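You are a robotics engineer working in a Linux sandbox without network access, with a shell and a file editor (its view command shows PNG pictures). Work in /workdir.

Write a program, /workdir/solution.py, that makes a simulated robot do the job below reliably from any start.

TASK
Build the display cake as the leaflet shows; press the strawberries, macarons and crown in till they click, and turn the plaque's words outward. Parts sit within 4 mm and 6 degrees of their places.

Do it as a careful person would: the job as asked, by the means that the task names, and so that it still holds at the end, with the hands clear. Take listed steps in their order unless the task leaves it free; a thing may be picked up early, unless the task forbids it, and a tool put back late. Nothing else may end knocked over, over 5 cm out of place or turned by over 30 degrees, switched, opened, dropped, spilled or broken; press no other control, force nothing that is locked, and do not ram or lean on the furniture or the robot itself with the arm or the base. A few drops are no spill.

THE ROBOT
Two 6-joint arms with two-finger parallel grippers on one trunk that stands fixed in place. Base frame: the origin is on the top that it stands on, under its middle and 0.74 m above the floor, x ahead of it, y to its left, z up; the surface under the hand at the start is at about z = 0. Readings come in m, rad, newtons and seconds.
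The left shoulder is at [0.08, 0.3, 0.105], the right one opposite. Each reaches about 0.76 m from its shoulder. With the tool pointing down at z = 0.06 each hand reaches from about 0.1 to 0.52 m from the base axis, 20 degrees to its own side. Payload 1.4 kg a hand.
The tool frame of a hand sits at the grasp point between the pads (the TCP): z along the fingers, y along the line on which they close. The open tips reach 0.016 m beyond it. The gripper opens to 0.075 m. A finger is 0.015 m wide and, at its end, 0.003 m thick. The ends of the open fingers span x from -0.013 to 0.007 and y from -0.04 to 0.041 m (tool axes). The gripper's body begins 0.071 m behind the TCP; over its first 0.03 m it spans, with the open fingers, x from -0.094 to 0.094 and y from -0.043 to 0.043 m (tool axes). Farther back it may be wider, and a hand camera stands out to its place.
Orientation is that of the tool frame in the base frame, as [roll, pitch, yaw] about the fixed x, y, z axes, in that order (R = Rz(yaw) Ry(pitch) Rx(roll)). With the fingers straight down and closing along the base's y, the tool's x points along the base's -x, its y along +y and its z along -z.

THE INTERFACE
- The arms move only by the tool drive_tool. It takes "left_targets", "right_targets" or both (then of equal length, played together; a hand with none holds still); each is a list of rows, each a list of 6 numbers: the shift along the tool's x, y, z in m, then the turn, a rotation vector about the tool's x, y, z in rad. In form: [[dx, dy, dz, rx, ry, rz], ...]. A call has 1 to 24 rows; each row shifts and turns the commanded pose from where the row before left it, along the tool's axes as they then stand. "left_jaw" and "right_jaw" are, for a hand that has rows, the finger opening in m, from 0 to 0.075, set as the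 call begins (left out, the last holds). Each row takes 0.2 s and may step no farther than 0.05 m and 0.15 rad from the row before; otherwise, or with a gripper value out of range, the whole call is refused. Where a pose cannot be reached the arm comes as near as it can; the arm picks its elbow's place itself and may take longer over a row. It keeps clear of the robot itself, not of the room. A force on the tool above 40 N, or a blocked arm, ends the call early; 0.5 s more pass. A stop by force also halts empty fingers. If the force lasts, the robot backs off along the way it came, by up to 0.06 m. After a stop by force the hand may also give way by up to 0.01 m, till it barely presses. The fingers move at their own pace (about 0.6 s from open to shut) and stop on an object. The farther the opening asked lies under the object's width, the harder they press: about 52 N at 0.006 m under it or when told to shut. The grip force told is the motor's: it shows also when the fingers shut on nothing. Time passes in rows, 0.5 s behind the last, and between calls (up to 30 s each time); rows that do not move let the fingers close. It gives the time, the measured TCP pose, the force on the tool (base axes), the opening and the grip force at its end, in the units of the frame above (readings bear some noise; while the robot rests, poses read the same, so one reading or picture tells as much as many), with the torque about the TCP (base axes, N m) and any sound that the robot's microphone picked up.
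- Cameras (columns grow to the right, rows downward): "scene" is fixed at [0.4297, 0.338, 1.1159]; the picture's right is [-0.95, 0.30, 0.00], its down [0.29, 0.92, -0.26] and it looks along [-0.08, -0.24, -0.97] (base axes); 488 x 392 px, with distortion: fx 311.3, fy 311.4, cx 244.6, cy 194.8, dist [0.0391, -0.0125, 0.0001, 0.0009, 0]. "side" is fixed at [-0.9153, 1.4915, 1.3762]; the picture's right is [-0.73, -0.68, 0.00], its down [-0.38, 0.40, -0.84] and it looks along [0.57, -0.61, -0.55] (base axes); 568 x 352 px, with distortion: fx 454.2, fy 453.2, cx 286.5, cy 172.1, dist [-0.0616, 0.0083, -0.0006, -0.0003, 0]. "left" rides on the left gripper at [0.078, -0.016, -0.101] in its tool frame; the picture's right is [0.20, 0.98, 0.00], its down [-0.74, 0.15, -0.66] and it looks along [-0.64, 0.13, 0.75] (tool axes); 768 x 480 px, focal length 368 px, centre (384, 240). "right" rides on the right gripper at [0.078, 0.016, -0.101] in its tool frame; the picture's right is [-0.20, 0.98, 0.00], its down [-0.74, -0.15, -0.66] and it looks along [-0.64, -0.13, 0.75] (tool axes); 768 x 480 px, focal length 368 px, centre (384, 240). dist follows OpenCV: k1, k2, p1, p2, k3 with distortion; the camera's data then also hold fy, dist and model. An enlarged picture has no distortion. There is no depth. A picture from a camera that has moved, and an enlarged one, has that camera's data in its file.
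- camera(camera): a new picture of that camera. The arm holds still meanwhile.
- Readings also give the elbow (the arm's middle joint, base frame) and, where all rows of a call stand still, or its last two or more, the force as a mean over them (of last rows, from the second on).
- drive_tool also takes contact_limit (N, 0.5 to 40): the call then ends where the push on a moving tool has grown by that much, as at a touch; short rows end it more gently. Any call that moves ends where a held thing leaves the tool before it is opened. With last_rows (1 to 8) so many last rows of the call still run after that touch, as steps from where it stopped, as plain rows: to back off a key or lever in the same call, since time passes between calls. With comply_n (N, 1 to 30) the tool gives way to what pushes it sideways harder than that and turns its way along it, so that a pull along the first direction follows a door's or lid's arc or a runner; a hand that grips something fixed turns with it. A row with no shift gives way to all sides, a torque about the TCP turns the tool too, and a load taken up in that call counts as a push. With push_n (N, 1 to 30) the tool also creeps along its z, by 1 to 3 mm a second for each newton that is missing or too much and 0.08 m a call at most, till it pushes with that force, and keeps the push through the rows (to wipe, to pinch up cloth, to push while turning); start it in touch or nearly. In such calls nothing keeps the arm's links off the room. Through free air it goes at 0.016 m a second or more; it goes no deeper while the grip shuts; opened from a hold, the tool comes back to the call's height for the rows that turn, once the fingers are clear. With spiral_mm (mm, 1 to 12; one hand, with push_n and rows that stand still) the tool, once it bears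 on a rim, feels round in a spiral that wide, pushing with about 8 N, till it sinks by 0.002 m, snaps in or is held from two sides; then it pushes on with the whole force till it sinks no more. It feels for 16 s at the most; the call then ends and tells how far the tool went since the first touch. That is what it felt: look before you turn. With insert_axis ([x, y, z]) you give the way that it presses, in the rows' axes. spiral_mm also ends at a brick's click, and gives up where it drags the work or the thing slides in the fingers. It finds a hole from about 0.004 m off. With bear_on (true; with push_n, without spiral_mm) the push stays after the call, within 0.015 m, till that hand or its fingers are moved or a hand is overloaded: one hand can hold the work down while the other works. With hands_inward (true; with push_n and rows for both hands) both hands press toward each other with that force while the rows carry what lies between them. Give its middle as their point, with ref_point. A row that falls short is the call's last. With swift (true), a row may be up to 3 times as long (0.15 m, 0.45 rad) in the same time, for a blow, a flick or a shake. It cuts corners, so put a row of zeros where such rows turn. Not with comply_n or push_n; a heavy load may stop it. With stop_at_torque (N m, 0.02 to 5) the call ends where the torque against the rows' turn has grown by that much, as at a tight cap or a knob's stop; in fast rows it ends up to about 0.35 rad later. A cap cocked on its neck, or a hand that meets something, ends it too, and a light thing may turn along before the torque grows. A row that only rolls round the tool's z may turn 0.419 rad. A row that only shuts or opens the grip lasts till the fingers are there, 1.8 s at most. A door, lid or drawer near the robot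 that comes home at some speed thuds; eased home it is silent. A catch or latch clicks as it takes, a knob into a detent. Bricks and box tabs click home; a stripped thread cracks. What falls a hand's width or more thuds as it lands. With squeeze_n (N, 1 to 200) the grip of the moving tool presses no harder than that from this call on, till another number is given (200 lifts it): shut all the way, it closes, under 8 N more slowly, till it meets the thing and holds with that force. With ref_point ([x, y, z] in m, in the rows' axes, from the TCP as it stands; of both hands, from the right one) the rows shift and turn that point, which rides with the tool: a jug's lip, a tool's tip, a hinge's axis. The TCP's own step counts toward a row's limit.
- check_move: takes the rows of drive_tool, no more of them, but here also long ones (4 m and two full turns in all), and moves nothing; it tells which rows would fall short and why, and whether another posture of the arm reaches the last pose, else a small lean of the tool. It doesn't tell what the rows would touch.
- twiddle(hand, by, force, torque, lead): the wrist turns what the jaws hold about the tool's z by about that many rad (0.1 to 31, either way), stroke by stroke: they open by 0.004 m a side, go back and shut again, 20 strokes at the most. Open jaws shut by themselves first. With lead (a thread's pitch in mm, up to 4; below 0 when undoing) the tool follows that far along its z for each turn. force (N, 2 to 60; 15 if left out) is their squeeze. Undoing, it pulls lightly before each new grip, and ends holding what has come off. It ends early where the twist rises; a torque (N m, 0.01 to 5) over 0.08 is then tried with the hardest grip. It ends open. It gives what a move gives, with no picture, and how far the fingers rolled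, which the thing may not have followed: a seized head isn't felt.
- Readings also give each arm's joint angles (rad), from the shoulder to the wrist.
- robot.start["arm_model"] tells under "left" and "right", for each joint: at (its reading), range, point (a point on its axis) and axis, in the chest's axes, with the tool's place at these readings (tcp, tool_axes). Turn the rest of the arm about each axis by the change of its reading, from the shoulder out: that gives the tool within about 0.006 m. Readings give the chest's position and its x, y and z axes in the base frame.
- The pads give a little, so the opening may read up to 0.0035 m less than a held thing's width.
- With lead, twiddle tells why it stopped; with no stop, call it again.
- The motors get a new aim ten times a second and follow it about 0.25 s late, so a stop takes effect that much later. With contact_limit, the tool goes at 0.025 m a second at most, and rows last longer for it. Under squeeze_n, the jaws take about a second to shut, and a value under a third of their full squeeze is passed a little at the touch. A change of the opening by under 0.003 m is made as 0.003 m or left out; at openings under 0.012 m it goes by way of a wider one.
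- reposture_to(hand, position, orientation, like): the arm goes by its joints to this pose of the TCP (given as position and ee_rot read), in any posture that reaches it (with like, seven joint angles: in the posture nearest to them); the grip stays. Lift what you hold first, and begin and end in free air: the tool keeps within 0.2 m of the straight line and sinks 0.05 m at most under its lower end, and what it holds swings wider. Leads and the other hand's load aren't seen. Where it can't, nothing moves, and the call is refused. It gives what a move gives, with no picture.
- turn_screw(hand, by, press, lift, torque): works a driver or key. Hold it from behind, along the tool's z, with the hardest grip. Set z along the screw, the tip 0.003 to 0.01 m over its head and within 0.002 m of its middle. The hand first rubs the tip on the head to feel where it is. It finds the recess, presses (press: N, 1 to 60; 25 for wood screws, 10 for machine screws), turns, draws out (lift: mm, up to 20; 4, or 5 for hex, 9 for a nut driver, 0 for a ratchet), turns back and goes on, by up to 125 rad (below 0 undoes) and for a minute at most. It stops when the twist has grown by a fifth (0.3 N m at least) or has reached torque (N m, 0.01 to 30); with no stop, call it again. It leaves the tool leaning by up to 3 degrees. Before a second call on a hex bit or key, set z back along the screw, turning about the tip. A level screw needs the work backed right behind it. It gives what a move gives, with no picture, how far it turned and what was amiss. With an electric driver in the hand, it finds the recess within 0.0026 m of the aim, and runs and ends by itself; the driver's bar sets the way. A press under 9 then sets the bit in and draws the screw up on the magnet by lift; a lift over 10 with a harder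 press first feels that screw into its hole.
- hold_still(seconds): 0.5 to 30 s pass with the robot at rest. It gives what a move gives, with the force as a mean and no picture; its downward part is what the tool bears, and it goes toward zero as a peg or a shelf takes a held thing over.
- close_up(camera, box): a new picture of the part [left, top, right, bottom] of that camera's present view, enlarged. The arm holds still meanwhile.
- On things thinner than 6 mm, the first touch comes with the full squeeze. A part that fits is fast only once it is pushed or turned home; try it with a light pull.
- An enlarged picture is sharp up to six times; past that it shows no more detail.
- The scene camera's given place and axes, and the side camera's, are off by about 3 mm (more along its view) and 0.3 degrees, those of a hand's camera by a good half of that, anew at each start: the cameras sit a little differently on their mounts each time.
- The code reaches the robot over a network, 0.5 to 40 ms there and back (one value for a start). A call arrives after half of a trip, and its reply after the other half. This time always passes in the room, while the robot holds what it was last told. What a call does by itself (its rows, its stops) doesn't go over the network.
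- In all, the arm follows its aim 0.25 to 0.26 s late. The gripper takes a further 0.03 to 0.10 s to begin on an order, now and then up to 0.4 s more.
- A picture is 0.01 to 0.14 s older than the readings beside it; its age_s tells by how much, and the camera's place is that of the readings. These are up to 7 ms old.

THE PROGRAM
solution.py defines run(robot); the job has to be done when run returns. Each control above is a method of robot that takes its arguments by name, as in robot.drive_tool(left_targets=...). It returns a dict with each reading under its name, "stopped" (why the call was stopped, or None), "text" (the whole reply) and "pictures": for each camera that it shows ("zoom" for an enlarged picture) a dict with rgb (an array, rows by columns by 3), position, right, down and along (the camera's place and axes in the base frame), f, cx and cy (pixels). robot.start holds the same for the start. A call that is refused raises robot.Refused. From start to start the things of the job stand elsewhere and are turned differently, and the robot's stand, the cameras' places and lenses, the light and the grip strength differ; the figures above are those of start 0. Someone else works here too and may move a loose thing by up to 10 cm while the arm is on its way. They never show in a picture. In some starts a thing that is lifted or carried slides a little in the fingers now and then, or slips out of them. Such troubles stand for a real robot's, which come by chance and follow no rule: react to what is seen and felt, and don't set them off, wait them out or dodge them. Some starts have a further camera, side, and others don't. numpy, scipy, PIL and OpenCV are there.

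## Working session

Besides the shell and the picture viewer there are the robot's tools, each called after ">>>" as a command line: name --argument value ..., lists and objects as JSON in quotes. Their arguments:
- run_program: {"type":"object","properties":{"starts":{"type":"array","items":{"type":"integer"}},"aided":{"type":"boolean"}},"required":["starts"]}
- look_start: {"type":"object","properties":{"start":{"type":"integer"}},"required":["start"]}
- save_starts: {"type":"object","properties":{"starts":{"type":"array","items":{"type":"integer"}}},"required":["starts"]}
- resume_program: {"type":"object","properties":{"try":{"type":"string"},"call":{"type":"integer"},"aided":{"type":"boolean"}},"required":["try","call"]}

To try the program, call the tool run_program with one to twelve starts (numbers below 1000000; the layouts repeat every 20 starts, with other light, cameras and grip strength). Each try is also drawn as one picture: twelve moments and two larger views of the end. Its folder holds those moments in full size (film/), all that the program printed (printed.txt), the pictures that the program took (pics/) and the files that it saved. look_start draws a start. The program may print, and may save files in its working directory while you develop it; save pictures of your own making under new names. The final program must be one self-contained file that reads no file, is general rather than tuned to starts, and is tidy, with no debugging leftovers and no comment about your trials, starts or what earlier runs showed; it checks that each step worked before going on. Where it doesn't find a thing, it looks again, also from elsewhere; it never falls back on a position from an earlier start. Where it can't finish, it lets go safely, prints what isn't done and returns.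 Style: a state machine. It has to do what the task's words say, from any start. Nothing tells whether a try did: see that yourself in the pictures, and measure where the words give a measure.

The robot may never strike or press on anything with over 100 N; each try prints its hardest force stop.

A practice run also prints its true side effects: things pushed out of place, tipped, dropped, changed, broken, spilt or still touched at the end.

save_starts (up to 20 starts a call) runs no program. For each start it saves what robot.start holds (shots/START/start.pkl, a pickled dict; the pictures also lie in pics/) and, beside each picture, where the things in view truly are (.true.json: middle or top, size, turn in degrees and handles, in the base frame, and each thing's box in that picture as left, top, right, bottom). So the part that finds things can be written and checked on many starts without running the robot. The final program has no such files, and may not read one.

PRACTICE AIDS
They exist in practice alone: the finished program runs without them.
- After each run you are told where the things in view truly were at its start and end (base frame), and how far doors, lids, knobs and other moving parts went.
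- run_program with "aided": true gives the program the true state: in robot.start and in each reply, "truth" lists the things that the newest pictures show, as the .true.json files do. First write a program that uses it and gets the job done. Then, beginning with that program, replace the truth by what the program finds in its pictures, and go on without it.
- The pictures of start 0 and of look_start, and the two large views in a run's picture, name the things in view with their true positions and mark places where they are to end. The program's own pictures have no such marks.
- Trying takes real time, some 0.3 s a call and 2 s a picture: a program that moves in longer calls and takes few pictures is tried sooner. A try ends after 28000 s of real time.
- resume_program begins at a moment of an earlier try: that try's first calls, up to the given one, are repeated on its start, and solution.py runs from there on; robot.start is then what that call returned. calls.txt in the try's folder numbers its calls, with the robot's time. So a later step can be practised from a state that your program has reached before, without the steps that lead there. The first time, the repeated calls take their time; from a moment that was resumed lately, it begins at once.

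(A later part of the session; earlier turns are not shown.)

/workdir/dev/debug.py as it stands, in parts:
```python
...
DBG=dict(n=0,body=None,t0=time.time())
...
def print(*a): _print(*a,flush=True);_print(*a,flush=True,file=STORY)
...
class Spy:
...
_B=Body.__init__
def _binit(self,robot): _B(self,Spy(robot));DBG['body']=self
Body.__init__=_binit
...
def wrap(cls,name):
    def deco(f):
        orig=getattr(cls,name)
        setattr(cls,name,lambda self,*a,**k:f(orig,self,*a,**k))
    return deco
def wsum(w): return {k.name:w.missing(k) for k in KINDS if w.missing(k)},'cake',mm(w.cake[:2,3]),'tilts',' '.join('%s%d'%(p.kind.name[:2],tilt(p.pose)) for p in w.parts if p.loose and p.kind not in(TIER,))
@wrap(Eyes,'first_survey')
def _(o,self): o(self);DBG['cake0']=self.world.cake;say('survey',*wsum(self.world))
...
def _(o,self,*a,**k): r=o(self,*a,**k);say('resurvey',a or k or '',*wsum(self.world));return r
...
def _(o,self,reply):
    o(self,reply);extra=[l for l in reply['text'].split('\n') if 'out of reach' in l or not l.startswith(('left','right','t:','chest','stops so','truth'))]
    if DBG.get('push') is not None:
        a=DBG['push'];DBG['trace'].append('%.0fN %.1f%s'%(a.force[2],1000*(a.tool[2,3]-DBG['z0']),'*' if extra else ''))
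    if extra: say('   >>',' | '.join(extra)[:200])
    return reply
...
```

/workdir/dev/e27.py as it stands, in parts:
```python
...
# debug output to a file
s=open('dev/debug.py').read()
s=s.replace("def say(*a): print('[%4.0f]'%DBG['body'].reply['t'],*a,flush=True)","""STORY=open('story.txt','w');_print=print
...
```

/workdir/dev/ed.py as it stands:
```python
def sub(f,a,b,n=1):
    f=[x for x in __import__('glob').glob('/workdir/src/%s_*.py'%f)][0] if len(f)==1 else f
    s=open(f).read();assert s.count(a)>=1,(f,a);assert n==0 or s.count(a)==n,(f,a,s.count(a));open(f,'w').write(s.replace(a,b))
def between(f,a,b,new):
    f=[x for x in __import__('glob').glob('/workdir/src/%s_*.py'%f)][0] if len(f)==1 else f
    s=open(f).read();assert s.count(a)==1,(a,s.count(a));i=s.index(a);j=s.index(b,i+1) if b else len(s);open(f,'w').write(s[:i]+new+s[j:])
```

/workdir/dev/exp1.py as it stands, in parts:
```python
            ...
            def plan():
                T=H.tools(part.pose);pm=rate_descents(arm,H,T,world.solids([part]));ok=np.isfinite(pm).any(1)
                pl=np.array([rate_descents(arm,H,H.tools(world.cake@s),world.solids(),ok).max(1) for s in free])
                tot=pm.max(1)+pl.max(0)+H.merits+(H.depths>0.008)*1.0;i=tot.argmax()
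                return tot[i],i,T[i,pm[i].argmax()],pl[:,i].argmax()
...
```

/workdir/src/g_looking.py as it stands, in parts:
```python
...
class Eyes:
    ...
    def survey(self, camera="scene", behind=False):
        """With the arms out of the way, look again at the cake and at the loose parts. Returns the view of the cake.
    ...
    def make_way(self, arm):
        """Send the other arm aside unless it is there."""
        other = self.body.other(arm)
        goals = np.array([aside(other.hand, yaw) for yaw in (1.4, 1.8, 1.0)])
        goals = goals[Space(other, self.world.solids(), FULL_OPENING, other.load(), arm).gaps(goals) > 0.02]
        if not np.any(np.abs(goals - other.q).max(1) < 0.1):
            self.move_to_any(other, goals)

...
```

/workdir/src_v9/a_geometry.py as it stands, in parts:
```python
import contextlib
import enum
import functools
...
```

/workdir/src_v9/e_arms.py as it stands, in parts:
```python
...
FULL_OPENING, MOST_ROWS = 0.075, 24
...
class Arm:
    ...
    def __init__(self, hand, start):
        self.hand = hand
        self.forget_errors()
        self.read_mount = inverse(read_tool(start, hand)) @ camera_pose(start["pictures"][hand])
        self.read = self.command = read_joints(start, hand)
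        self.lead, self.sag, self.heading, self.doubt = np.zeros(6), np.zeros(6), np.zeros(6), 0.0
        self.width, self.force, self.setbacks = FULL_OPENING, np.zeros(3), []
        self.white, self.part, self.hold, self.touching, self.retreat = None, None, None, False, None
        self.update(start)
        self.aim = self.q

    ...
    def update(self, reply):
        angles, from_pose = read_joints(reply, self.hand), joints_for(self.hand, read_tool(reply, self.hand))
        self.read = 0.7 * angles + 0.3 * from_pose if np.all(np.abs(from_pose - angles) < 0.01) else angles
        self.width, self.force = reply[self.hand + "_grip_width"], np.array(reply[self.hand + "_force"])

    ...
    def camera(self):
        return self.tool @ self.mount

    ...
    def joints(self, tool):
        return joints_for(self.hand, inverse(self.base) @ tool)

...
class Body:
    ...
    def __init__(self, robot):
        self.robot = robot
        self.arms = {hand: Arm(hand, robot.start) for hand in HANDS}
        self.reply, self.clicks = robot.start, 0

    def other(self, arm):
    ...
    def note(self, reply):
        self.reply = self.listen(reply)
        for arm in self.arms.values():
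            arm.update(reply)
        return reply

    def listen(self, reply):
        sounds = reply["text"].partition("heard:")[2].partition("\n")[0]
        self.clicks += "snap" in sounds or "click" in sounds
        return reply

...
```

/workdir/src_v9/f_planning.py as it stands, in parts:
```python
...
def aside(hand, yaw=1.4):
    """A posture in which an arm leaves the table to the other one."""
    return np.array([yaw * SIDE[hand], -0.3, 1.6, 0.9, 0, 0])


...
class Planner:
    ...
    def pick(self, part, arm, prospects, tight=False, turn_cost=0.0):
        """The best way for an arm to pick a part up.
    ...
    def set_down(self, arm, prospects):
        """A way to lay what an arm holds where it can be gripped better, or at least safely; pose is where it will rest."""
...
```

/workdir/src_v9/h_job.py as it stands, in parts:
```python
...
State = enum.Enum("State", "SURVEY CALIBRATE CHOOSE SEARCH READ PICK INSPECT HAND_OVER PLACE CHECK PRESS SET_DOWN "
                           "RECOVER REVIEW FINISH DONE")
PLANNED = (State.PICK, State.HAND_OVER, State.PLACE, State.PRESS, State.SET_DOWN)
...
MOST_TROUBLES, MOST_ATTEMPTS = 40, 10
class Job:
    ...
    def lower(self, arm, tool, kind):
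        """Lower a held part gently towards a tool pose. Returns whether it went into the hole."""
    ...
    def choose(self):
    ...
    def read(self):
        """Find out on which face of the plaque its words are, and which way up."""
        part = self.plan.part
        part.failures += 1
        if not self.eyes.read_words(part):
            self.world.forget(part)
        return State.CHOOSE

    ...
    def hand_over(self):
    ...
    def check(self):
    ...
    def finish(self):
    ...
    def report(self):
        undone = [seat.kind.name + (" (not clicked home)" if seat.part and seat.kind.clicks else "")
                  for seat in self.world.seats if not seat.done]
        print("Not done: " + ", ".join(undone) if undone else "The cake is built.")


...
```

```bash
cd /workdir && cat src/g_looking.py
```

```text
# ---------------------------------------------------------------- looking

AREAS = {"left": ((-250, 140), (110, 530)), "right": ((-200, 290), (-530, -110)), "middle": ((-200, 125), (-150, 150))}
HOME_AREA = {STRAWBERRY: "left", MACARON: "left", CROWN: "left", PLAQUE: "left", PILLAR: "right", TIER: "right", CANDLE: "right"}
SLIM, PINCH = (PILLAR, CANDLE, PLAQUE), np.array([-0.002, 0, 0.006])
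PARKING = np.array(list(itertools.product(np.arange(-0.4, 2.1, 0.4), (-0.9, -0.3, 0.2, 0.7), (0.7, 1.2, 1.7, 1.9), (0.2, 1.0), [0], [0])))


def gripped(kind, pose):
    """The hold that the shutting jaws give a part at a pose in the tool's frame: midway, and square if it is slim."""
    middle = apply(pose, kind.shape.centre)
    if kind in SLIM:
        R = swing(pose[:3, 2], pose[:3, 2] * [1, 0, 1])
        pose = frame(R, middle - R @ middle) @ pose
    points = apply(pose, kind.shape.points[kind.shape.points[:, 2] > (TIER_TOP + 15) / 1000 * (kind is TIER)])
    return shifted(pose, [0, -(points[:, 1].min() + points[:, 1].max()) / 2, 0])


def held_sighting(view, kind, hold, bodies, down):
    """Find a part between the pads, in a view whose pose is in the tool's frame: as it was held, slid down, or turned."""
    def pitched(angles):
        return [frame(R, PINCH - R @ PINCH) @ hold for R in rot(1, angles)]

    def fitted(poses, shift, pitch, expected=None):
        return recognise(view, kind, poses, [], bodies, (shift, 0.0012, shift, 0.04, pitch, 0.04), False, expected)

    hold = gripped(kind, hold) if kind in SLIM else hold
    pitch = 0.017 if kind in SLIM or kind is TIER else 0.04
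    kept = fitted(pitched(np.array([0, -3, 3]) * pitch) + upturned(kind, hold), 0.003, pitch, hold)
    if kept.share > 0.85 and kept.quality > 0.4:
        return kept
    slid = fitted([shifted(hold, way * unit(down * [1, 0, 1])) for way in (0.006, 0.011, 0.016, 0.021)], 0.003, pitch)
    swung = fitted(pitched(0.16 * np.r_[-5:-1, 2:6]), 0.004, 0.12)
    return max(((kept, 0.0), (slid, 0.15), (swung, 0.3)), key=lambda entry: entry[0].rank - entry[1])[0]


def stripes_up(view, pose):
    """A candle's pose, turned end for end if need be so that its plain end is the foot."""
    side = 0.004 * unit(apply(inverse(pose), view.eye) * [1, 1, 0])
    ends = side + np.linspace((0.005, 0.04), (0.017, 0.052), 60, axis=1)[..., None] * UP
    red = np.log(sample(view.rgb, view.project(apply(pose, ends)))[..., 0] + 10)
    foot, top = np.ptp(red - ndimage.median_filter(red, (1, 25)), axis=1)
    return pose @ frame(rot(0, np.pi), 0.057 * UP) if foot > top and pose[2, 2] < 0.9 else pose


def words_upright(view, pose):
    """The plaque's pose, turned so that its words are on its -x face and, if the view shows them, the right way up."""
    side = np.sign(apply(inverse(pose), view.eye)[0])
    y, z = np.meshgrid(np.linspace(-0.02, 0.02, 50), np.linspace(0.013, 0.035, 30))
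    brightness = sample(view.rgb, view.project(apply(pose, np.stack([0 * y + 0.003 * side, y, z], -1)))).mean(-1)
    ink = brightness > np.percentile(brightness, 30) + 0.25 * view.white.mean()
    written = ink.mean() > 0.06
    if written and ink[z > 0.03].mean() < 0.2 * ink.mean():
        pose = flipped(PLAQUE, pose)
    return pose @ frame(rot(2, 0.0 if written == (side < 0) else np.pi))


class Eyes:
    """Finds the cake and the parts with the cameras, and keeps the world up to date."""

    def __init__(self, body, world):
        self.body, self.world = body, world
        pictures = body.robot.start["pictures"]
        self.poses = {name: camera_pose(pictures[name]) for name in ("scene", "side") if name in pictures}
        self.whites = {name: guess_white(pictures[name]["rgb"]) for name in self.poses}
        self.unseen = np.zeros((0, 3))

    def fixed_view(self, camera, points=None, picture=None):
        """A view of a fixed camera, with the robot's own parts marked as covered."""
        picture = picture or self.body.picture(camera, self.poses[camera], points)
        given = camera_pose(self.body.robot.start["pictures"][camera])
        view = View(picture, self.poses[camera] @ inverse(given) @ camera_pose(picture), self.whites[camera])
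        for arm in self.body.arms.values():
            centres, radii = arm.spheres(arm.q, arm.width, arm.load())
            view.cover(centres, radii + (0.008 if arm.calibrated else 0.016))
            view.cover(arm_base(arm.hand) - np.outer([-0.03, 0.02, 0.07], UP), [0.055] * 3)
        view.cover(np.linspace((0, 0, 0.02), (-0.19, 0, 0.6), 15), np.r_[0.06, 0.05, [0.035] * 13])
        return view

    def area_points(self, area):
        return apply(self.world.station, block(*AREAS[area], (0, 60)) / 1000)

    def find_layout(self, view):
        """Find the station and the cake, coarsely, in a whole view."""
        poses = level_poses(np.arange(0.21, 0.53, 0.008), np.arange(-0.24, 0.241, 0.008), np.arange(-0.34, 0.35, 0.02))
        self.world.station = best_level_pose(poses, station_score(view, frame(p=poses[:, :3, 3].mean(0)), 0.006))
        self.find_cake_coarsely(view)

    def find_cake_coarsely(self, view):
        steps, station = np.arange(-0.15, 0.151, 0.006), self.world.station
        poses = station @ level_poses(steps, steps, np.arange(-0.5, 0.51, 0.05))
        self.world.move_cake(best_level_pose(poses, cake_score(view, station)))

    def fix_station(self, views):
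        for step in (0.0025, 0.001, 0.0004):
            station, steps = self.world.station, np.arange(-8, 9) * step
            scores = [station_score(view, station, max(step, 0.001)) for view in views]
            self.world.station = best_level_pose(station @ level_poses(steps, steps, steps / 0.35),
                                                 lambda poses: sum(score(poses) for score in scores))

    def move_to_any(self, arm, goals, solids=None):
        """Move an arm to the first of some joint vectors to which there is a way. Returns whether there was one."""
        space = Space(arm, solids or self.world.solids(), arm.width, arm.load(), self.body.other(arm))
        for margin, goal in itertools.product((0.03, 0.012), goals):
            route = space.route(arm.q, goal, margin)
            if route:
                self.body.travel(arm, route)
                return True
        return False

    def park(self, arms, points, solids=None):
        """Move arms to where they hide the fewest of some points from the scene camera; a loaded one stays low."""
        eye = self.poses["scene"][:3, 3]
        rays, solids = unit(points - eye), solids or self.world.solids()
        for arm in arms:
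            q = PARKING * [SIDE[arm.hand], 1, 1, 1, 1, 1]
            free = Space(arm, solids, FULL_OPENING, arm.load(), self.body.other(arm)).gaps(q, 0.06) > 0.035
            if arm.part:
                places = arm.tool_at(q)[:, :3, 3]
                free &= (places[:, 2] < 0.25) & (self.world.levels(places[:, None] + ring(0.05, 4)) < 0.02).all(1)
            q = np.vstack([arm.q, q[free]])
            centres, radii = arm.spheres(q, arm.width, arm.load())
            along = (centres - eye) @ rays.T
            hidden = np.any(np.sum((centres - eye) ** 2, -1)[..., None] - along ** 2 < (radii[:, None] + 0.015) ** 2, 1)
            cost = hidden.mean(1) + 0.03 * np.linalg.norm((q - arm.q) * JOINT_COST, axis=1)
            self.move_to_any(arm, [q[i] for i in np.argsort(cost)[:4] if cost[i] < cost[0] - 0.005], solids)

    def table_points(self, areas=tuple(AREAS)):
        grids = [np.meshgrid(np.linspace(*AREAS[area][0], 9), np.linspace(*AREAS[area][1], 9), 20.0) for area in areas]
        return apply(self.world.station, np.vstack([np.stack(grid, -1).reshape(-1, 3) for grid in grids]) / 1000)

    def fix_cake(self, camera="scene", anchor=False):
        """Fit the cake in an enlarged view. With anchor the camera's height is corrected too. Returns the view."""
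        world = self.world
        view = self.fixed_view(camera, apply(world.cake, block((-170, 120), (-130, 130), (0, 110)) / 1000))
        others = [(part.kind.shape, part.pose) for part in world.parts if part.seat is not None]
        starts = [world.cake, best_shift(view, CAKE, world.cake, others, 40, np.arange(-0.12, 0.13, 0.04))]
        spread = (0.05, 0.05, 0.01 if anchor else 0.0005, 0.003, 0.003, 0.2)
        for _ in range(2):
            fit = max((fit_pose([view], CAKE, start, others, (8, 5, 3, 2.5), world.cake, spread) for start in starts),
                      key=lambda fit: fit.share)
            white = icing_white(view, fit.pose) if anchor and fit.share > 0.3 else None
            if white is not None:
                view.white = self.whites[camera] = white
            starts = [fit.pose]
        if fit.share < 0.3 or fit.count < 60:
            raise Trouble("the cake doesn't show")
        world.move_cake(fit.pose)
        if anchor:
            correction = world.cake @ inverse(fit.pose)
            self.poses[camera], view.pose = correction @ self.poses[camera], correction @ view.pose
        return view

    def cake_stayed(self):
        """Whether the scene camera shows the cake where it was."""
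        before = self.world.cake
        self.fix_cake()
        off = difference(self.world.cake, before)
        return np.linalg.norm(off[:3]) < 0.003 and abs(off[5]) < 0.02

    def first_survey(self):
        world, arms = self.world, self.body.arms.values()
        self.find_layout(self.fixed_view("scene", picture=self.body.robot.start["pictures"]["scene"]))
        unknown_parts = [slab(world.station, (-260, 300), (-530, 530), (0, 92))]
        self.park(arms, self.table_points(), world.solids() + unknown_parts)
        self.find_layout(self.fixed_view("scene"))
        views = {"middle": self.fix_cake(anchor=True)}
        views.update({area: self.fixed_view("scene", self.area_points(area)) for area in ("left", "right")})
        self.fix_station(views.values())
        world.parts = []
        world.find_in_racks(views.values())
        self.search(views)

    def survey(self, camera="scene", behind=False):
        """With the arms out of the way, look again at the cake and at the loose parts. Returns the view of the cake.

        With behind, the arms move off what they hid in the last survey.
        """
        world = self.world
        self.park(self.body.arms.values(), np.vstack([self.table_points()] + [self.unseen] * 8 * behind))
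        views = {area: self.fixed_view(camera, self.area_points(area)) for area in ("left", "right")}
        if camera == "scene":
            try:
                views["middle"] = self.fix_cake()
            except Trouble:
                self.find_cake_coarsely(self.fixed_view(camera))
                views["middle"] = self.fix_cake()
        else:
            views["middle"] = self.fixed_view(camera, self.area_points("middle"))
        for part in [part for part in world.parts if part.loose]:
            strength = 0.6 if part.kind in (CANDLE, PLAQUE) else 0.3
            if camera == "scene" and any(world.contradicts(view, part, strength) for view in views.values()):
                world.forget(part)
        self.search(views)
        return views["middle"]

    def sweep(self, kind):
        """Look over the table with the hands' cameras till a missing part of a kind is found."""
        missing = self.world.missing(kind)
        for area in sorted(AREAS, key=lambda name: name != HOME_AREA[kind]):
            (x0, x1), (y0, y1) = AREAS[area]
            for x, y in itertools.product(np.linspace(x0, x1, 5)[1::2], np.linspace(y0, y1, 5)[1::2]):
                arm = self.visit(apply(self.world.station, np.array([x, y, 20]) / 1000), UP, (0.26, 0.36))
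                if arm:
                    self.world.find_parts(self.body.hand_view(arm), kind)
                if self.world.missing(kind) < missing:
                    return

    def visit(self, point, toward, distances=(0.16, 0.28), without=None):
        """Bring a hand's camera to where it sees a point, from about a direction or its opposite. Returns that arm."""
        world = self.world
        for arm in sorted(self.body.arms.values(), key=lambda arm: -SIDE[arm.hand] * point[1]):
            q = viewpoints(arm, point, distances)
            q = q[Space(arm, world.solids(), FULL_OPENING).gaps(q, 0.05) > 0.03]
            eyes = (arm.tool_at(q) @ arm.mount)[:, :3, 3]
            facing = np.abs(unit(eyes - point) @ toward)
            for i in np.argsort(np.linalg.norm((q - arm.q) * JOINT_COST, axis=1) - 3 * np.minimum(facing, 0.8))[:12]:
                if facing[i] > 0.4 and not screened(eyes[i], point[None], world.bodies(without))[0]:
                    self.make_way(arm)
                    space = Space(arm, world.solids(), FULL_OPENING, None, self.body.other(arm))
                    route = space.gaps(q[i]) > 0.02 and space.route(arm.q, q[i])
                    if route:
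                        with contextlib.suppress(Barred):
                            self.body.travel(arm, route, FULL_OPENING)
                            return arm
        return None

    def make_way(self, arm):
        """Send the other arm aside unless it is there."""
        other = self.body.other(arm)
        goals = np.array([aside(other.hand, yaw) for yaw in (1.4, 1.8, 1.0)])
        goals = goals[Space(other, self.world.solids(), FULL_OPENING, other.load(), arm).gaps(goals) > 0.02]
        if not np.any(np.abs(goals - other.q).max(1) < 0.1):
            self.move_to_any(other, goals)

    def search(self, views):
        points = {area: self.table_points([area]) for area in views}
        self.unseen = np.vstack([points[area][~view.shows(view.project(points[area]))] for area, view in views.items()])
        for kind in (TIER, STRAWBERRY, MACARON, CANDLE, PLAQUE, CROWN, PILLAR):
            for area in sorted(views, key=lambda name: name != HOME_AREA[kind]):
                self.world.find_parts(views[area], kind)

    def calibrate(self, arm, count=6):
        """Learn an arm's errors by looking at the cake from unlike postures."""
        world = self.world
        arm.forget_errors()
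        q = viewpoints(arm, apply(world.cake, [-0.02, 0, 0.06]), (0.2, 0.33))
        space = Space(arm, world.solids(), FULL_OPENING, None, self.body.other(arm))
        q = q[space.gaps(q, 0.06) > 0.039]
        visited, whites, misses = [arm.q], [], []
        arm.white = guess_white(self.body.robot.start["pictures"][arm.hand]["rgb"])
        for attempt in range(2 * count):
            if len(arm.sightings) >= count and max(misses) < 3:
                break
            goal = q[np.argmax(cdist(q, visited).min(1))]
            visited.append(goal)
            route = space.route(arm.q, goal, 0.03)
            if route is None:
                continue
            self.body.travel(arm, route, FULL_OPENING)
            view = self.body.hand_view(arm)
            if not whites:
                view.white = guess_white(view.rgb)
            pose = best_shift(view, CAKE, world.cake, (), 60 if len(arm.sightings) < 3 else 20, np.arange(-0.1, 0.11, 0.05))
            for reaches in ((14, 10, 6, 4), (4, 2.5, 2.5)):
                fit = fit_pose([view], CAKE, pose, (), reaches, spread=(0.05,) * 3 + (0.2,) * 3)
                pose, white = fit.pose, icing_white(view, fit.pose) if fit.share > 0.3 else None
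                view.white = view.white if white is None else white
            if fit.share > 0.45 and fit.count > 150:
                whites.append(view.white)
                arm.white = np.median(whites, 0)
                arm.sight(view, fit, world.cake)
                misses = arm.calibrate()
                if len(misses) > 3 and misses.max() > 4:
                    del arm.sightings[misses.argmax()]
                    misses = arm.calibrate()
        if len(arm.sightings) < 4:
            raise Trouble(f"the {arm.hand} camera doesn't find the cake")
        self.park(self.body.arms.values(), self.table_points(["middle"]))
        arm.calibrated = self.cake_stayed()

    def seat_from_hand(self, arm, seat):
        """A seat's pose as this hand's camera sees it now; where that shows too little, as the scene camera does."""
        view, world = self.body.hand_view(arm), self.world
        shape, pose = CAKE, world.cake
        if seat.kind in (CROWN, CANDLE):
            shape, pose = TIER.shape, world.cake @ frame(p=[0, 0, TIER_FOOT / 1000])
        others = [body for body in world.bodies() if body[0] is not shape]
        others += [(arm.part.kind.shape, arm.tool @ arm.hold)] if arm.part else []
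        fit = fit_pose([view], shape, pose, others, (9, 6, 4, 2.5), spread=(0.003,) * 3 + (0.005, 0.005, 0.01 if shape is CAKE else 0.03))
        if fit.share > 0.45 and fit.count > 40:
            return fit.pose @ inverse(pose) @ world.cake @ seat.local
        if not self.cake_stayed():
            raise Trouble("the cake isn't where it was")
        return world.cake @ seat.local

    def part_from_hand(self, arm, part):
        """Look at a loose part from close by, and correct its pose. Returns the sighting."""
        world, kind = self.world, part.kind
        view = self.body.hand_view(arm, around(part.middle, 1.25 * kind.shape.radius + 0.015))
        poses = [part.pose] + world.resting_near(view, kind, view.project(part.middle))
        sighting = Sighting()
        for square in (True, False) if kind in (TIER, PLAQUE) else (False,):
            sighting = sighting or recognise(view, kind, poses, world.ground(), world.bodies(part), resting(square), True, part.pose)
        if sighting:
            about_face = kind is PLAQUE and sighting.pose[:3, 0] @ part.pose[:3, 0] < 0
            part.pose = world.grounded(view, kind, sighting.pose) @ frame(rot(2, np.pi * about_face))
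            if kind is CANDLE:
                part.pose = stripes_up(view, part.pose)
        return sighting

    def part_in_seat(self, arm, seat):
        """Whether a hand's camera shows the part upright in its seat: from where it is, or else from elsewhere.

        The plaque is looked in the face, where its tilt and its words show.
        """
        part = seat.part
        outward = unit(part.middle * [1, 1, 0] - self.world.cake[:3, 3] + 0.03 * UP)
        for toward in rot(2, np.array([0, 0.5, -0.5])) @ outward if part.kind is PLAQUE else (None, outward, UP):
            arm = arm if toward is None else self.visit(part.middle, toward, without=part) or arm
            view = arm and self.body.hand_view(arm, around(part.middle, part.kind.shape.radius + 0.015))
            if view and self.world.in_seat(view, seat):
                if part.kind is not PLAQUE or np.allclose(words_upright(view, part.pose), part.pose):
                    return True
        return False

    def part_in_hand(self, arm, holder):
        """Look with an arm's camera at what it or the other one holds. Returns the sighting, in this arm's tool frame."""
        kind, tool = holder.part.kind, arm.tool
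        view = self.body.hand_view(arm, around(apply(holder.tool @ holder.hold, kind.shape.centre), kind.shape.radius + 0.01))
        view.pose = inverse(tool) @ view.pose
        bodies = [(shape, inverse(tool) @ pose) for shape, pose in self.world.bodies()]
        if holder is arm:
            return held_sighting(view, kind, arm.hold, bodies, -tool[2, :3])
        giver = inverse(tool) @ holder.tool
        pose = giver @ holder.hold
        return recognise(view, kind, [pose], [], bodies + hand_bodies(giver, holder.width), (0.004,) * 3 + (0.06,) * 3, False, pose)

    def read_words(self, part):
        """Look at a face of the plaque, and turn its pose to suit its words. Returns whether it is there."""
        arm = self.visit(part.middle, part.pose[:3, 0], without=part)
        if arm is None:
            raise Trouble("no camera gets a view of the plaque's face")
        sighting = self.part_from_hand(arm, part)
        if sighting and sighting.share > 0.6:
            part.pose, part.words_known = words_upright(self.body.hand_view(arm, around(part.middle, 0.04)), part.pose), True
        return part.words_known
```

```bash
cd /workdir && cat src/h_job.py
```

```text
# ---------------------------------------------------------------- the job

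State = enum.Enum("State", "SURVEY CALIBRATE CHOOSE SEARCH READ PICK INSPECT HAND_OVER PLACE CHECK PRESS SET_DOWN "
                           "RECOVER REVIEW FINISH DONE")
PLANNED = (State.PICK, State.HAND_OVER, State.PLACE, State.PRESS, State.SET_DOWN)

PRESS_FORCES = (8, 13, 18, 23, 28, 32)
PROBES = np.vstack([np.zeros((2, 3)), ring(0.0025, 4, 0.4), ring(0.0045, 6)])
SLOT_PROBES = np.outer([0, 0, 2.5, -2.5, 4.5, -4.5], [0.001, 0, 0])
EMPTY_WIDTH = 0.0015
MOST_TROUBLES, MOST_ATTEMPTS = 40, 10


class Job:
    """The state machine. Each state is a method that returns the next state; a Trouble leads to RECOVER."""

    def __init__(self, robot):
        self.body, self.world = Body(robot), World()
        self.eyes, self.planner = Eyes(self.body, self.world), Planner(self.body, self.world)
        self.arms = list(self.body.arms.values())
        self.arm, self.plan, self.seat, self.prospects, self.step = None, None, None, None, None
        self.troubles, self.searches, self.handovers, self.presses = 0, 0, 0, 0

    def run(self):
        state = State.SURVEY
        while state is not State.DONE:
            try:
                state = getattr(self, state.name.lower())()
            except (Trouble, self.body.robot.Refused) as trouble:
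                print(f"{state.name.lower()}: {trouble}")
                self.troubles += 1
                if state in PLANNED and self.plan:
                    self.plan.arm.setbacks.append((self.plan.arm.joints(self.plan.tool), isinstance(trouble, Barred)))
                if self.troubles < MOST_TROUBLES and state is not State.FINISH:
                    state = State.RECOVER
                else:
                    self.troubles = max(self.troubles, MOST_TROUBLES)
                    state = State.FINISH if self.troubles < MOST_TROUBLES + 4 else State.DONE
        self.report()

    # ---- helpers

    def open_seats(self):
        """The unfinished seats of the leaflet's present step."""
        seats = [seat for seat in self.world.seats if not seat.done and not seat.given_up]
        return [seat for seat in seats if seat.kind is seats[0].kind]

    def empty_seats(self, kind):
        return [seat for seat in self.world.seats if seat.kind is kind and seat.part is None and not seat.given_up]

    def give_up(self, seats):
        """Leave seats unfinished, and with them those that rest on them."""
        above = {PILLAR: (TIER, CROWN, CANDLE), TIER: (CROWN, CANDLE)}.get(seats[0].kind, ())
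        for seat in self.world.seats:
            seat.given_up = seat.given_up or seat in seats or seat.kind in above

    def go(self, arm, q, jaw=None):
        """Move an arm through free air to a joint vector."""
        other = self.body.other(arm)
        space = Space(arm, self.world.solids(), max(arm.width, jaw or 0), arm.load(), other)
        route = space.route(arm.q, q) or space.route(arm.q, q, 0.008)
        if route is None or Space(arm, self.world.solids(["cloth"]), jaw or arm.width, arm.load(), other).gaps(q) < -0.004:
            raise Trouble(f"no free way for the {arm.hand} arm")
        self.body.travel(arm, route, jaw)

    def hover(self, arm, tool, jaw=None, lift=UP * HOVER):
        self.eyes.make_way(arm)
        self.go(arm, arm.joints(shifted(tool, lift)), jaw)

    def take(self, arm, part, plan):
        """Shut the jaws on a part, and check by their opening that they have it."""
        hold = gripped(part.kind, inverse(arm.tool) @ part.pose)
        self.body.grip(arm, 0.0)
        if not max(plan.width - 0.0075, EMPTY_WIDTH) < arm.width < plan.width + 0.004:
            self.body.grip(arm, plan.width + plan.slack)
            raise Trouble(f"the {arm.hand} fingers missed the {part.kind.name}")
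        arm.part, arm.hold, part.holder, self.arm = part, hold, arm, arm

    def release(self, arm):
        """Open the jaws and draw the hand back."""
        self.body.grip(arm, arm.width + 0.002 + JAW_SLACK)
        if arm.part.holder is arm:
            arm.part.holder = None
        arm.part = None
        self.body.withdraw(arm)

    def look_at_hold(self, arm):
        if arm.width < EMPTY_WIDTH:
            raise Trouble(f"the {arm.part.kind.name} has left the fingers")
        sighting = self.eyes.part_in_hand(arm, arm)
        if sighting:
            arm.hold = sighting.pose

    def line_up(self, arm, seat, tool):
        """Look at the seat and at the held part. Returns the tool's pose, near a given one, that seats the part."""
        target = self.eyes.seat_from_hand(arm, seat)
        self.look_at_hold(arm)
        before, tool = tool, nearest_tool(seat.kind, target, arm.hold, tool)
        if np.linalg.norm(difference(tool, before)[3:]) > 0.3:
            raise Trouble(f"the {seat.kind.name} has turned in the fingers")
        arm.retreat = shifted(tool, UP * HOVER)
        return tool

    def lower(self, arm, tool, kind):
        """Lower a held part gently towards a tool pose. Returns whether it went into the hole."""
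        body, clicks, foot = self.body, self.body.clicks, apply(arm.hold, kind.low * UP)
        over, *way = self.planner.slotting(arm, tool) if kind is PLAQUE else [shifted(tool, UP * (kind.entry + 0.004))]
        body.line(arm, over, 0.006)
        body.settle(arm, over, 0.0006, 4, foot, (1, 1, 0.2))
        body.touch(arm)
        for goal in way or [shifted(arm.tool, apply(tool, foot) - apply(arm.tool, foot) - 0.002 * UP)]:
            body.line(arm, goal, 0.005)
        depth = tool[2, 3] + kind.entry - body.bear_down(arm, arm.hold[:3, 3], (4.0 if kind.clicks or kind is TIER else 2.0,))
        return depth > (0.0058 if kind is PLAQUE else 0.0045) or (kind.clicks and body.clicks > clicks)

    def look_further(self, kind, stage):
        """Look for a part: from above, from the side, then from close by."""
        if stage % 3 == 0:
            self.eyes.survey(behind=True)
        elif stage % 3 == 1 and "side" in self.eyes.poses:
            self.eyes.survey("side")
        elif stage % 3 == 2 and self.world.missing(kind):
            self.eyes.sweep(kind)

    # ---- states

    def survey(self):
        self.eyes.first_survey()
        return State.CALIBRATE

    def calibrate(self):
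        """Learn each arm's errors, then account for every part, so that none stands unseen in the arms' way."""
        arm = next((arm for arm in self.arms if not arm.calibrated), None)
        if arm:
            self.eyes.make_way(arm)
            self.eyes.calibrate(arm)
            if not arm.calibrated:
                raise Trouble("the cake was moved")
            return State.CALIBRATE
        for kind, stage in itertools.product(KINDS, range(3)):
            if self.world.missing(kind) and self.step is None:
                self.look_further(kind, stage)
        return State.CHOOSE

    def choose(self):
        seats = self.open_seats()
        step, self.step = self.step, seats[0].kind if seats else State.FINISH
        if step not in (None, self.step):
            return State.REVIEW
        if not seats:
            return State.FINISH
        self.seat, self.arm = next((seat for seat in seats if seat.part), None), None
        if self.seat:
            return State.CHECK if self.seat.looks else State.PRESS
        parts = [part for part in self.world.parts if part.kind is self.step and part.loose and part.failures < MOST_ATTEMPTS]
        if parts and not parts[0].words_known:
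            self.plan = Plan(part=parts[0])
            return State.READ
        self.prospects = self.planner.prospects(self.step, seats)
        for tight in (False, True):
            self.plan = best_of(self.planner.pick(part, arm, self.prospects, tight) for part in parts for arm in self.arms)
            if self.plan.merit > -REGRIP_COST:
                break
        return State.PICK if self.plan else State.SEARCH

    def search(self):
        """Look again for a part that is missing or can't be reached."""
        self.searches += 1
        if self.searches > 6:
            self.give_up(self.open_seats())
            self.searches = 0
        else:
            self.look_further(self.step, self.searches - 1)
        return State.CHOOSE

    def read(self):
        """Find out on which face of the plaque its words are, and which way up."""
        part = self.plan.part
        part.failures += 1
        if not self.eyes.read_words(part):
            self.world.forget(part)
        return State.CHOOSE

    def pick(self):
        plan, body = self.plan, self.body
        arm, part = plan.arm, plan.part
        part.failures += 1
        for _ in range(3):
            self.hover(arm, plan.tool, plan.width + plan.slack, plan.rise * HOVER)
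            if not self.eyes.part_from_hand(arm, part):
                self.world.forget(part)
                raise Trouble(f"the {part.kind.name} isn't where it was")
            plan = self.plan = self.planner.pick(part, arm, self.prospects, plan.tight, turn_cost=4.0)
            if not plan:
                return State.CHOOSE
            away = difference(shifted(plan.tool, plan.rise * HOVER), arm.tool)
            if np.linalg.norm(away[:3]) < 0.015 and np.linalg.norm(away[3:]) < 0.3:
                break
        else:
            self.hover(arm, plan.tool, None, plan.rise * HOVER)
        arm.retreat = shifted(plan.tool, plan.rise * HOVER)
        body.line(arm, shifted(plan.tool, plan.rise * 0.035), jaw=plan.width + plan.slack)
        body.line(arm, plan.tool)
        body.settle(arm, plan.tool)
        self.take(arm, part, plan)
        body.withdraw(arm)
        self.handovers = 0
        return State.INSPECT

    def inspect(self):
        """See how the part lies in the fingers, and decide how to go on with it."""
        arm, part = self.arm, self.arm.part
        self.look_at_hold(arm)
        seats = self.empty_seats(part.kind)
        if not seats or part.failures >= MOST_ATTEMPTS:
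            return State.SET_DOWN
        self.plan = self.planner.place(arm, seats)
        if self.plan.merit < -HANDOVER_COST - 4 and self.handovers < 3 and part.kind is not TIER:
            handover = self.planner.handover(arm, seats)
            if handover.merit - HANDOVER_COST + 2 > max(self.plan.merit, -REGRIP_COST - 3 * part.failures):
                self.plan = handover
                return State.HAND_OVER
        if self.plan.merit < -REGRIP_COST and part.failures > 3:
            self.plan = self.planner.place(arm, seats, -0.001)
        elif self.plan.merit < -REGRIP_COST:
            return State.SET_DOWN
        if not self.plan:
            return State.SET_DOWN
        self.seat = self.plan.seat
        return State.PLACE

    def hand_over(self):
        plan, body, giver = self.plan, self.body, self.arm
        taker, part, back = plan.arm, giver.part, frame(p=-STANDOFF * UP)
        self.handovers += 1
        self.eyes.make_way(giver)
        self.go(giver, plan.stand)
        self.go(taker, taker.joints(plan.tool @ back), plan.width + JAW_SLACK + 0.012)
        sighting = self.eyes.part_in_hand(taker, giver)
        if not sighting and sighting.share < 0.6:
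            raise Trouble(f"the {taker.hand} camera doesn't find the {part.kind.name} in the other hand")
        part.pose = taker.tool @ sighting.pose
        if plan.hold[:3, 2] @ sighting.pose[:3, 2] < 0 and part.kind.reversible:
            part.pose = flipped(part.kind, part.pose)
        tool = nearest_tool(part.kind, part.pose, plan.hold, plan.tool)
        taker.retreat = tool @ back
        body.line(taker, tool @ frame(p=-0.035 * UP), jaw=plan.width + JAW_SLACK)
        body.line(taker, tool)
        body.settle(taker, tool)
        self.take(taker, part, plan)
        taker.retreat, giver.retreat, giver.touching = None, giver.tool_at(giver.aim) @ back, True
        self.release(giver)
        return State.INSPECT

    def place(self):
        """Carry the part to its seat, line it up by eye, feel that it goes in, and press it home if it should click."""
        arm, seat, body, tool = self.arm, self.seat, self.body, self.plan.tool
        part, kind, clicks = arm.part, seat.kind, body.clicks
        part.failures += 1
        arm.hold = self.plan.hold
        self.hover(arm, tool)
        tool = self.line_up(arm, seat, tool)
        for probe in SLOT_PROBES if kind is PLAQUE else PROBES:
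            body.line(arm, shifted(tool, UP * (kind.entry + 0.014)))
            arm.touching = False
            tool, seat.tried = self.line_up(arm, seat, tool), True
            if self.lower(arm, shifted(tool, self.world.cake[:3, :3] @ probe), kind):
                break
        else:
            raise Trouble(f"the {kind.name} doesn't go into its seat")
        if kind.clicks and body.clicks == clicks:
            body.bear_down(arm, arm.hold[:3, 3], PRESS_FORCES)
        self.world.fill(seat, part)
        seat.clicked, self.presses, self.searches = body.clicks > clicks, 0, 0
        body.line(arm, arm.tool)
        self.release(arm)
        return State.CHOOSE if kind.clicks and seat.clicked else State.CHECK

    def check(self):
        seat = self.seat
        seat.looks = max(seat.looks - 1, 0)
        if not self.eyes.part_in_seat(self.arm, seat):
            self.world.unseat(seat.part)
            raise Trouble(f"the {seat.kind.name} isn't in its seat")
        seat.looks = 0
        return State.CHOOSE

    def press(self):
        """Press a part that hasn't clicked yet with the shut fingertips."""
        seat, body, clicks = self.seat, self.body, self.body.clicks
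        self.presses += 1
        plan = self.plan = best_of(self.planner.press(arm, seat) for arm in self.arms)
        if not plan or self.presses > 3:
            self.give_up([seat])
            return State.CHOOSE
        arm = self.arm = plan.arm
        self.hover(arm, plan.tool, 0.03, UP * 0.025)
        tool = shifted(plan.tool, (self.eyes.seat_from_hand(arm, seat) - seat.part.pose)[:3, 3])
        arm.retreat = shifted(tool, UP * 0.025)
        body.grip(arm, 0.0)
        body.settle(arm, shifted(tool, UP * 0.012), 0.0007, 4)
        body.touch(arm)
        body.line(arm, tool, 0.005)
        body.bear_down(arm, plan.point, PRESS_FORCES)
        seat.clicked = body.clicks > clicks
        body.withdraw(arm)
        body.grip(arm, FULL_OPENING)
        return State.CHOOSE if seat.clicked else State.CHECK

    def set_down(self):
        arm, body = self.arm, self.body
        plan = self.plan = self.planner.set_down(arm, self.prospects)
        if not plan:
            raise Trouble(f"no place to set the {arm.part.kind.name} down")
        self.hover(arm, plan.tool)
        arm.retreat = shifted(plan.tool, UP * HOVER)
        body.settle(arm, shifted(plan.tool, UP * 0.006), tries=3)
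        body.touch(arm)
        body.line(arm, shifted(plan.tool, -UP * 0.002))
        arm.part.pose = plan.pose
        self.release(arm)
        return State.CHOOSE

    def recover(self):
        """Get the hands into free air, find out what they still hold, and look at the table again."""
        if not self.world.parts:
            return State.SURVEY
        self.clear_hands()
        self.arm = next((arm for arm in self.arms if arm.part), None)
        if not self.arm and self.step:
            return State.REVIEW
        self.eyes.survey()
        return State.INSPECT if self.arm else State.CALIBRATE

    def clear_hands(self):
        for arm in self.arms:
            if arm.part and arm.part.seat:
                self.release(arm)
            elif arm.part:
                self.body.grip(arm, 0.0)
                if arm.width < EMPTY_WIDTH:
                    self.world.forget(arm.part)
                    arm.part = None
                    self.body.grip(arm, 0.02)
            self.body.withdraw(arm)

    def review(self):
        """After each of the leaflet's steps, see that what stands loose in its seat is still there."""
        view = self.eyes.survey()
        for seat in self.world.seats:
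            if seat.part and not seat.clicked and self.world.contradicts(view, seat.part):
                self.seat, self.arm = seat, None
                self.check()
        return State.CHOOSE

    def finish(self):
        self.clear_hands()
        for self.arm in self.arms:
            if self.arm.part:
                self.set_down()
        for arm in self.arms * bool(self.world.parts):
            self.eyes.make_way(arm)
        return State.DONE

    def report(self):
        undone = [seat.kind.name + (" (not clicked home)" if seat.part and seat.kind.clicks else "")
                  for seat in self.world.seats if not seat.done]
        print("Not done: " + ", ".join(undone) if undone else "The cake is built.")


def run(robot):
    Job(robot).run()
```

```bash
cd /workdir && cat dev/ed.py && cat src/*.py > /tmp/all.py && python3 - <<'E'
import ast,re,collections
src=open('/tmp/all.py').read()
t=ast.parse(src)
words=collections.Counter(re.findall(r'[A-Za-z_]\w*',re.sub(r'""".*?"""','',src,flags=re.S)))
names=set()
for n in ast.walk(t):
    if isinstance(n,(ast.FunctionDef,ast.ClassDef)): names.add(n.name)
    if isinstance(n,ast.Name) and isinstance(n.ctx,ast.Store): names.add(n.id)
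    if isinstance(n,ast.Attribute) and isinstance(n.ctx,ast.Store): names.add(n.attr)
loads=collections.Counter()
for n in ast.walk(t):
    if isinstance(n,ast.Name) and isinstance(n.ctx,ast.Load): loads[n.id]+=1
    if isinstance(n,ast.Attribute) and isinstance(n.ctx,ast.Load): loads[n.attr]+=1
print('never loaded',sorted(n for n in names if not loads[n]))
# unused locals / args
for f in ast.walk(t):
    if isinstance(f,ast.FunctionDef):
        st={n.id for n in ast.walk(f) if isinstance(n,ast.Name) and isinstance(n.ctx,ast.Store)}|{a.arg for a in f.args.args}
        ld={n.id for n in ast.walk(f) if isinstance(n,ast.Name) and isinstance(n.ctx,ast.Load)}
        u=st-ld-{'_'}
        if u: print(f.name,u)
print(max(len(l) for l in src.split('\n')),sum(len(l)>130 for l in src.split('\n')),sum(len(l)>120 for l in src.split('\n')))
E
python3 -m pyflakes /tmp/all.py 2>&1 | head; grep -n -i "trial\|start [0-9]\|run 0\|debug\|earlier" /tmp/all.py
```

```text
def sub(f,a,b,n=1):
    f=[x for x in __import__('glob').glob('/workdir/src/%s_*.py'%f)][0] if len(f)==1 else f
    s=open(f).read();assert s.count(a)>=1,(f,a);assert n==0 or s.count(a)==n,(f,a,s.count(a));open(f,'w').write(s.replace(a,b))
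def between(f,a,b,new):
    f=[x for x in __import__('glob').glob('/workdir/src/%s_*.py'%f)][0] if len(f)==1 else f
    s=open(f).read();assert s.count(a)==1,(a,s.count(a));i=s.index(a);j=s.index(b,i+1) if b else len(s);open(f,'w').write(s[:i]+new+s[j:])
never loaded ['_', '__bool__', '__init__', 'attempt', 'choose', 'finish', 'hand_over', 'inspect', 'recover', 'review']
unseat {'self'}
rows {'self'}
straight_path {'self'}
touch {'self'}
calibrate {'attempt'}
143 22 84
python3.13: No module named pyflakes
```

```bash
cd /workdir && cat > dev/e43.py <<'E'
exec(open('dev/ed.py').read())
sub('a','import contextlib\n','''"""Builds the display cake in the leaflet's order: strawberries, macarons, pillars, tier, crown, candles, plaque.

The scene camera finds the cake and the parts by fitting their outlines. Each arm learns its own errors by looking at
the cake, and its hand's camera then guides every pick and every placing. A part counts as home once its click has been
heard or, if it has none, once it has been seen in its seat. The state machine is the class Job at the end of the file.
"""

import contextlib
''')
sub('e','self.width, self.force, self.setbacks = FULL_OPENING, np.zeros(3), []','self.width, self.setbacks = FULL_OPENING, []')
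sub('e','self.width, self.force = reply[self.hand + "_grip_width"], np.array(reply[self.hand + "_force"])','self.width = reply[self.hand + "_grip_width"]')
sub('e','        self.reply, self.clicks = robot.start, 0\n','        self.clicks = 0\n')
sub('e','''        self.reply = self.listen(reply)
        for arm in self.arms.values():
            arm.update(reply)
        return reply
''','''        for arm in self.arms.values():
            arm.update(reply)
        return self.listen(reply)
''')
sub('g','for attempt in range(2 * count):','for _ in range(2 * count):')
between('h','            except (Trouble, self.body.robot.Refused) as trouble:','    # ---- helpers','''            except (Trouble, self.body.robot.Refused, *FAILED_RECKONING) as trouble:
                print(f"{state.name.lower()}: {trouble}")
                state = self.after_trouble(state, trouble)
        self.report()

    def after_trouble(self, state, trouble):
        """Note the plan that went wrong, and recover; after too many troubles, try a few times to wind up."""
        if state in PLANNED and self.plan:
            self.plan.arm.setbacks.append((self.plan.arm.joints(self.plan.tool), isinstance(trouble, Barred)))
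        self.troubles = max(self.troubles, MOST_TROUBLES if state is State.FINISH else 0) + 1
        if self.troubles < MOST_TROUBLES:
            return State.RECOVER
        return State.FINISH if self.troubles < MOST_TROUBLES + 4 else State.DONE

''')
sub('h','MOST_TROUBLES, MOST_ATTEMPTS = 40, 10\n','''MOST_TROUBLES, MOST_ATTEMPTS = 40, 10
FAILED_RECKONING = (ArithmeticError, IndexError, ValueError, cv2.error)  # a fit or a plan that had too little to go on
''')
sub('h','''        for self.arm in self.arms:
            if self.arm.part:
                self.set_down()
        for arm in self.arms * bool(self.world.parts):
            self.eyes.make_way(arm)
''','''        for arm in self.arms:
            if arm.part:
                self.arm = arm
                self.set_down()
        if self.world.parts:
            for arm in self.arms:
                self.eyes.make_way(arm)
''')
sub('h','    def finish(self):\n','    def finish(self):\n        """Lay down whatever is still held, and take both arms aside."""\n')
sub('h','    def choose(self):\n','    def choose(self):\n        """Decide what the leaflet\'s present step needs next."""\n')
sub('h','    def pick(self):\n','    def pick(self):\n        """Hover over the part, correct the plan by the hand\'s camera, then pinch the part and lift it."""\n')
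sub('h','    def hand_over(self):\n','    def hand_over(self):\n        """Pass the part to the other hand, which finds it with its own camera."""\n')
sub('h','    def check(self):\n','    def check(self):\n        """See that a part stands upright in its seat."""\n')
sub('h','    def survey(self):\n','    def survey(self):\n        """Find the station, the cake and the parts from above."""\n')
s=open('dev/debug.py').read()
s=s.replace("def _binit(self,robot): _B(self,Spy(robot));DBG['body']=self","def _binit(self,robot): _B(self,Spy(robot));DBG['body']=self;self.reply=robot.start")
s=s.replace("    o(self,reply);extra=","    o(self,reply);self.reply=reply;extra=")
s=s.replace("def wsum(w)","@wrap(Arm,'update')\ndef _(o,self,reply): o(self,reply);self.force=np.array(reply[self.hand+'_force'])\ndef wsum(w)")
open('dev/debug.py','w').write(s)
E
python3 dev/e43.py && cat src/*.py | awk 'length>128{print length": "$0}'
```

```text
133:     return Shape(pieces + [(block((x + 4 * s, x + 8 * s), (y - 20, y + 20), (BOARD_TOP, RACK_TOP)), PLYWOOD) for s in (1, -1)], 0.01)
129:     corners = [(16.2, 0, 23.2), (16.2, 0, 14.5), (15.4, -1, 13.3), (15.4, 1, 13.3)] + [(12.6, side, 10.5) for side in (-1, 0, 1)]
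134:         picture = dict(rgb=cv2.warpAffine(rgb, warp, (count, count), borderMode=cv2.BORDER_REPLICATE), f=self.f * scale, cx=cx, cy=cy)
135:             matches.append((view, points, normals, pixels + offset[:, None] * normals, strength, np.where(inside == outside, 0.25, 1)))
143:         terms = [(self.of(colour), image == colour, 1 if colour == kind.colour else 1.5) for colour in set(np.unique(image)) - {UNKNOWN, DARK}]
133:         scores = (votes / usual_area + 1.5 * evidence.edges(kind, pose, steps)).ravel() - 0.03 * np.sum((moves / spread[:3]) ** 2, 1)
133:     view = View(dict(rgb=cv2.resize(view.rgb, None, fx=2, fy=2), f=2 * view.f, cx=2 * view.centre[0] + 1, cy=2 * view.centre[1] + 1),
130:             found += [shifted(pose, place - centre) for pose, place, centre, ok in zip(poses, places, centres, fits.any(1)) if ok]
130:     axes = np.stack([0 * centre, upper[..., :3, 1], fore[..., :3, 1], wrist[..., :3, 1], wrist[..., :3, 2], tool[..., :3, 2]], -2)
133:             misses = [weights @ difference(camera @ seen, pose) for camera, (_, seen, pose, weights) in zip(cameras, self.sightings)]
132:         most = min(MOST_LEAN / np.abs(lean).max(), *np.where(lean > 0, JOINT_HIGH - rest, rest - JOINT_LOW) / (np.abs(lean) + 1e-9))
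134:                     effects = np.array([apply(tool, point) - apply(arm.tool, point) for tool in arm.tool_at(arm.q + turns)]) * weights
130:     R = rot(2, rng.uniform(0, 2 * np.pi, count)) @ rot(1, rng.uniform(2.1, 3.1, count)) @ rot(2, rng.uniform(0, 2 * np.pi, count))
131: SLOTTING = np.array([(-0.006, 0.014, 0.25), (-0.006, 0.002, 0.25), (0.0045, 0.002, 0.25), (0.0045, 0.001, 0), (0.0045, -0.002, 0)])
134: AWKWARDNESS = ((-180, 40), (-105, 12), (-70, 8), (-40, 8), (-15, 4), (0, 1), (12, 0), (30, 0), (50, 1), (70, 3.5), (95, 9), (180, 40))
130:     depths = ((0.004, -2.5), (0.0065, -1.0), (0.011, 0.0)) if kind in (PILLAR, CANDLE, PLAQUE) else ((0.0065, -1.0), (0.011, 0.0))
143:             plans += [Plan(merits[i] + gap_merit(gap - 0.0015), None, tool, holds.poses[i], holds.widths[i]) for tool, gap in zip(tools, gaps)]
130:         rated = [rate_descents(arm, holds, holds.tools(self.world.cake @ seat.local), solids, holds.ease > -12) for seat in seats]
136:             merits = rate_descents(arm, holds, tools, solids, True, -0.003 if tight else 0.0015, slack, rises) + holds.firmness[:, None]
133:         plans = sorted(meetings(giver.hand, kind, held(giver).poses, giver.width + 0.002, merits), key=lambda plan: -plan.merit)[:40]
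131:                 giving, taking = (padded(*arm.spheres(at[0, i], FULL_OPENING), 0.015) for arm, at in ((giver, stands), (taker, q)))
132:                 free = min(Space(arm, solids, FULL_OPENING).gaps(at).min() for arm, at in ((giver, stands[:, i]), (taker, q[:, i])))
137:         yaw, tilt, roll = (a.ravel() for a in np.meshgrid(np.arange(24) * np.pi / 12, np.arange(0, 1.2, 0.1), np.arange(12) * np.pi / 6))
129:         merits = gap_merit(gaps / 1.5) + room_merit(room) + 20 * np.minimum(room, 0) - 2 * tilt - 10 * np.abs(lean[:, 3:]).max(1)
131:         merits = np.where(gaps > 0.003, merits - np.linalg.norm((q[0] - arm.q) * JOINT_COST, axis=1) - arm.wariness(q[0]), -np.inf)
129: HOME_AREA = {STRAWBERRY: "left", MACARON: "left", CROWN: "left", PLAQUE: "left", PILLAR: "right", TIER: "right", CANDLE: "right"}
138: PARKING = np.array(list(itertools.product(np.arange(-0.4, 2.1, 0.4), (-0.9, -0.3, 0.2, 0.7), (0.7, 1.2, 1.7, 1.9), (0.2, 1.0), [0], [0])))
138:         fit = fit_pose([view], shape, pose, others, (9, 6, 4, 2.5), spread=(0.003,) * 3 + (0.005, 0.005, 0.01 if shape is CAKE else 0.03))
133:             sighting = sighting or recognise(view, kind, poses, world.ground(), world.bodies(part), resting(square), True, part.pose)
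132:         return recognise(view, kind, [pose], [], bodies + hand_bodies(giver, holder.width), (0.004,) * 3 + (0.06,) * 3, False, pose)
```

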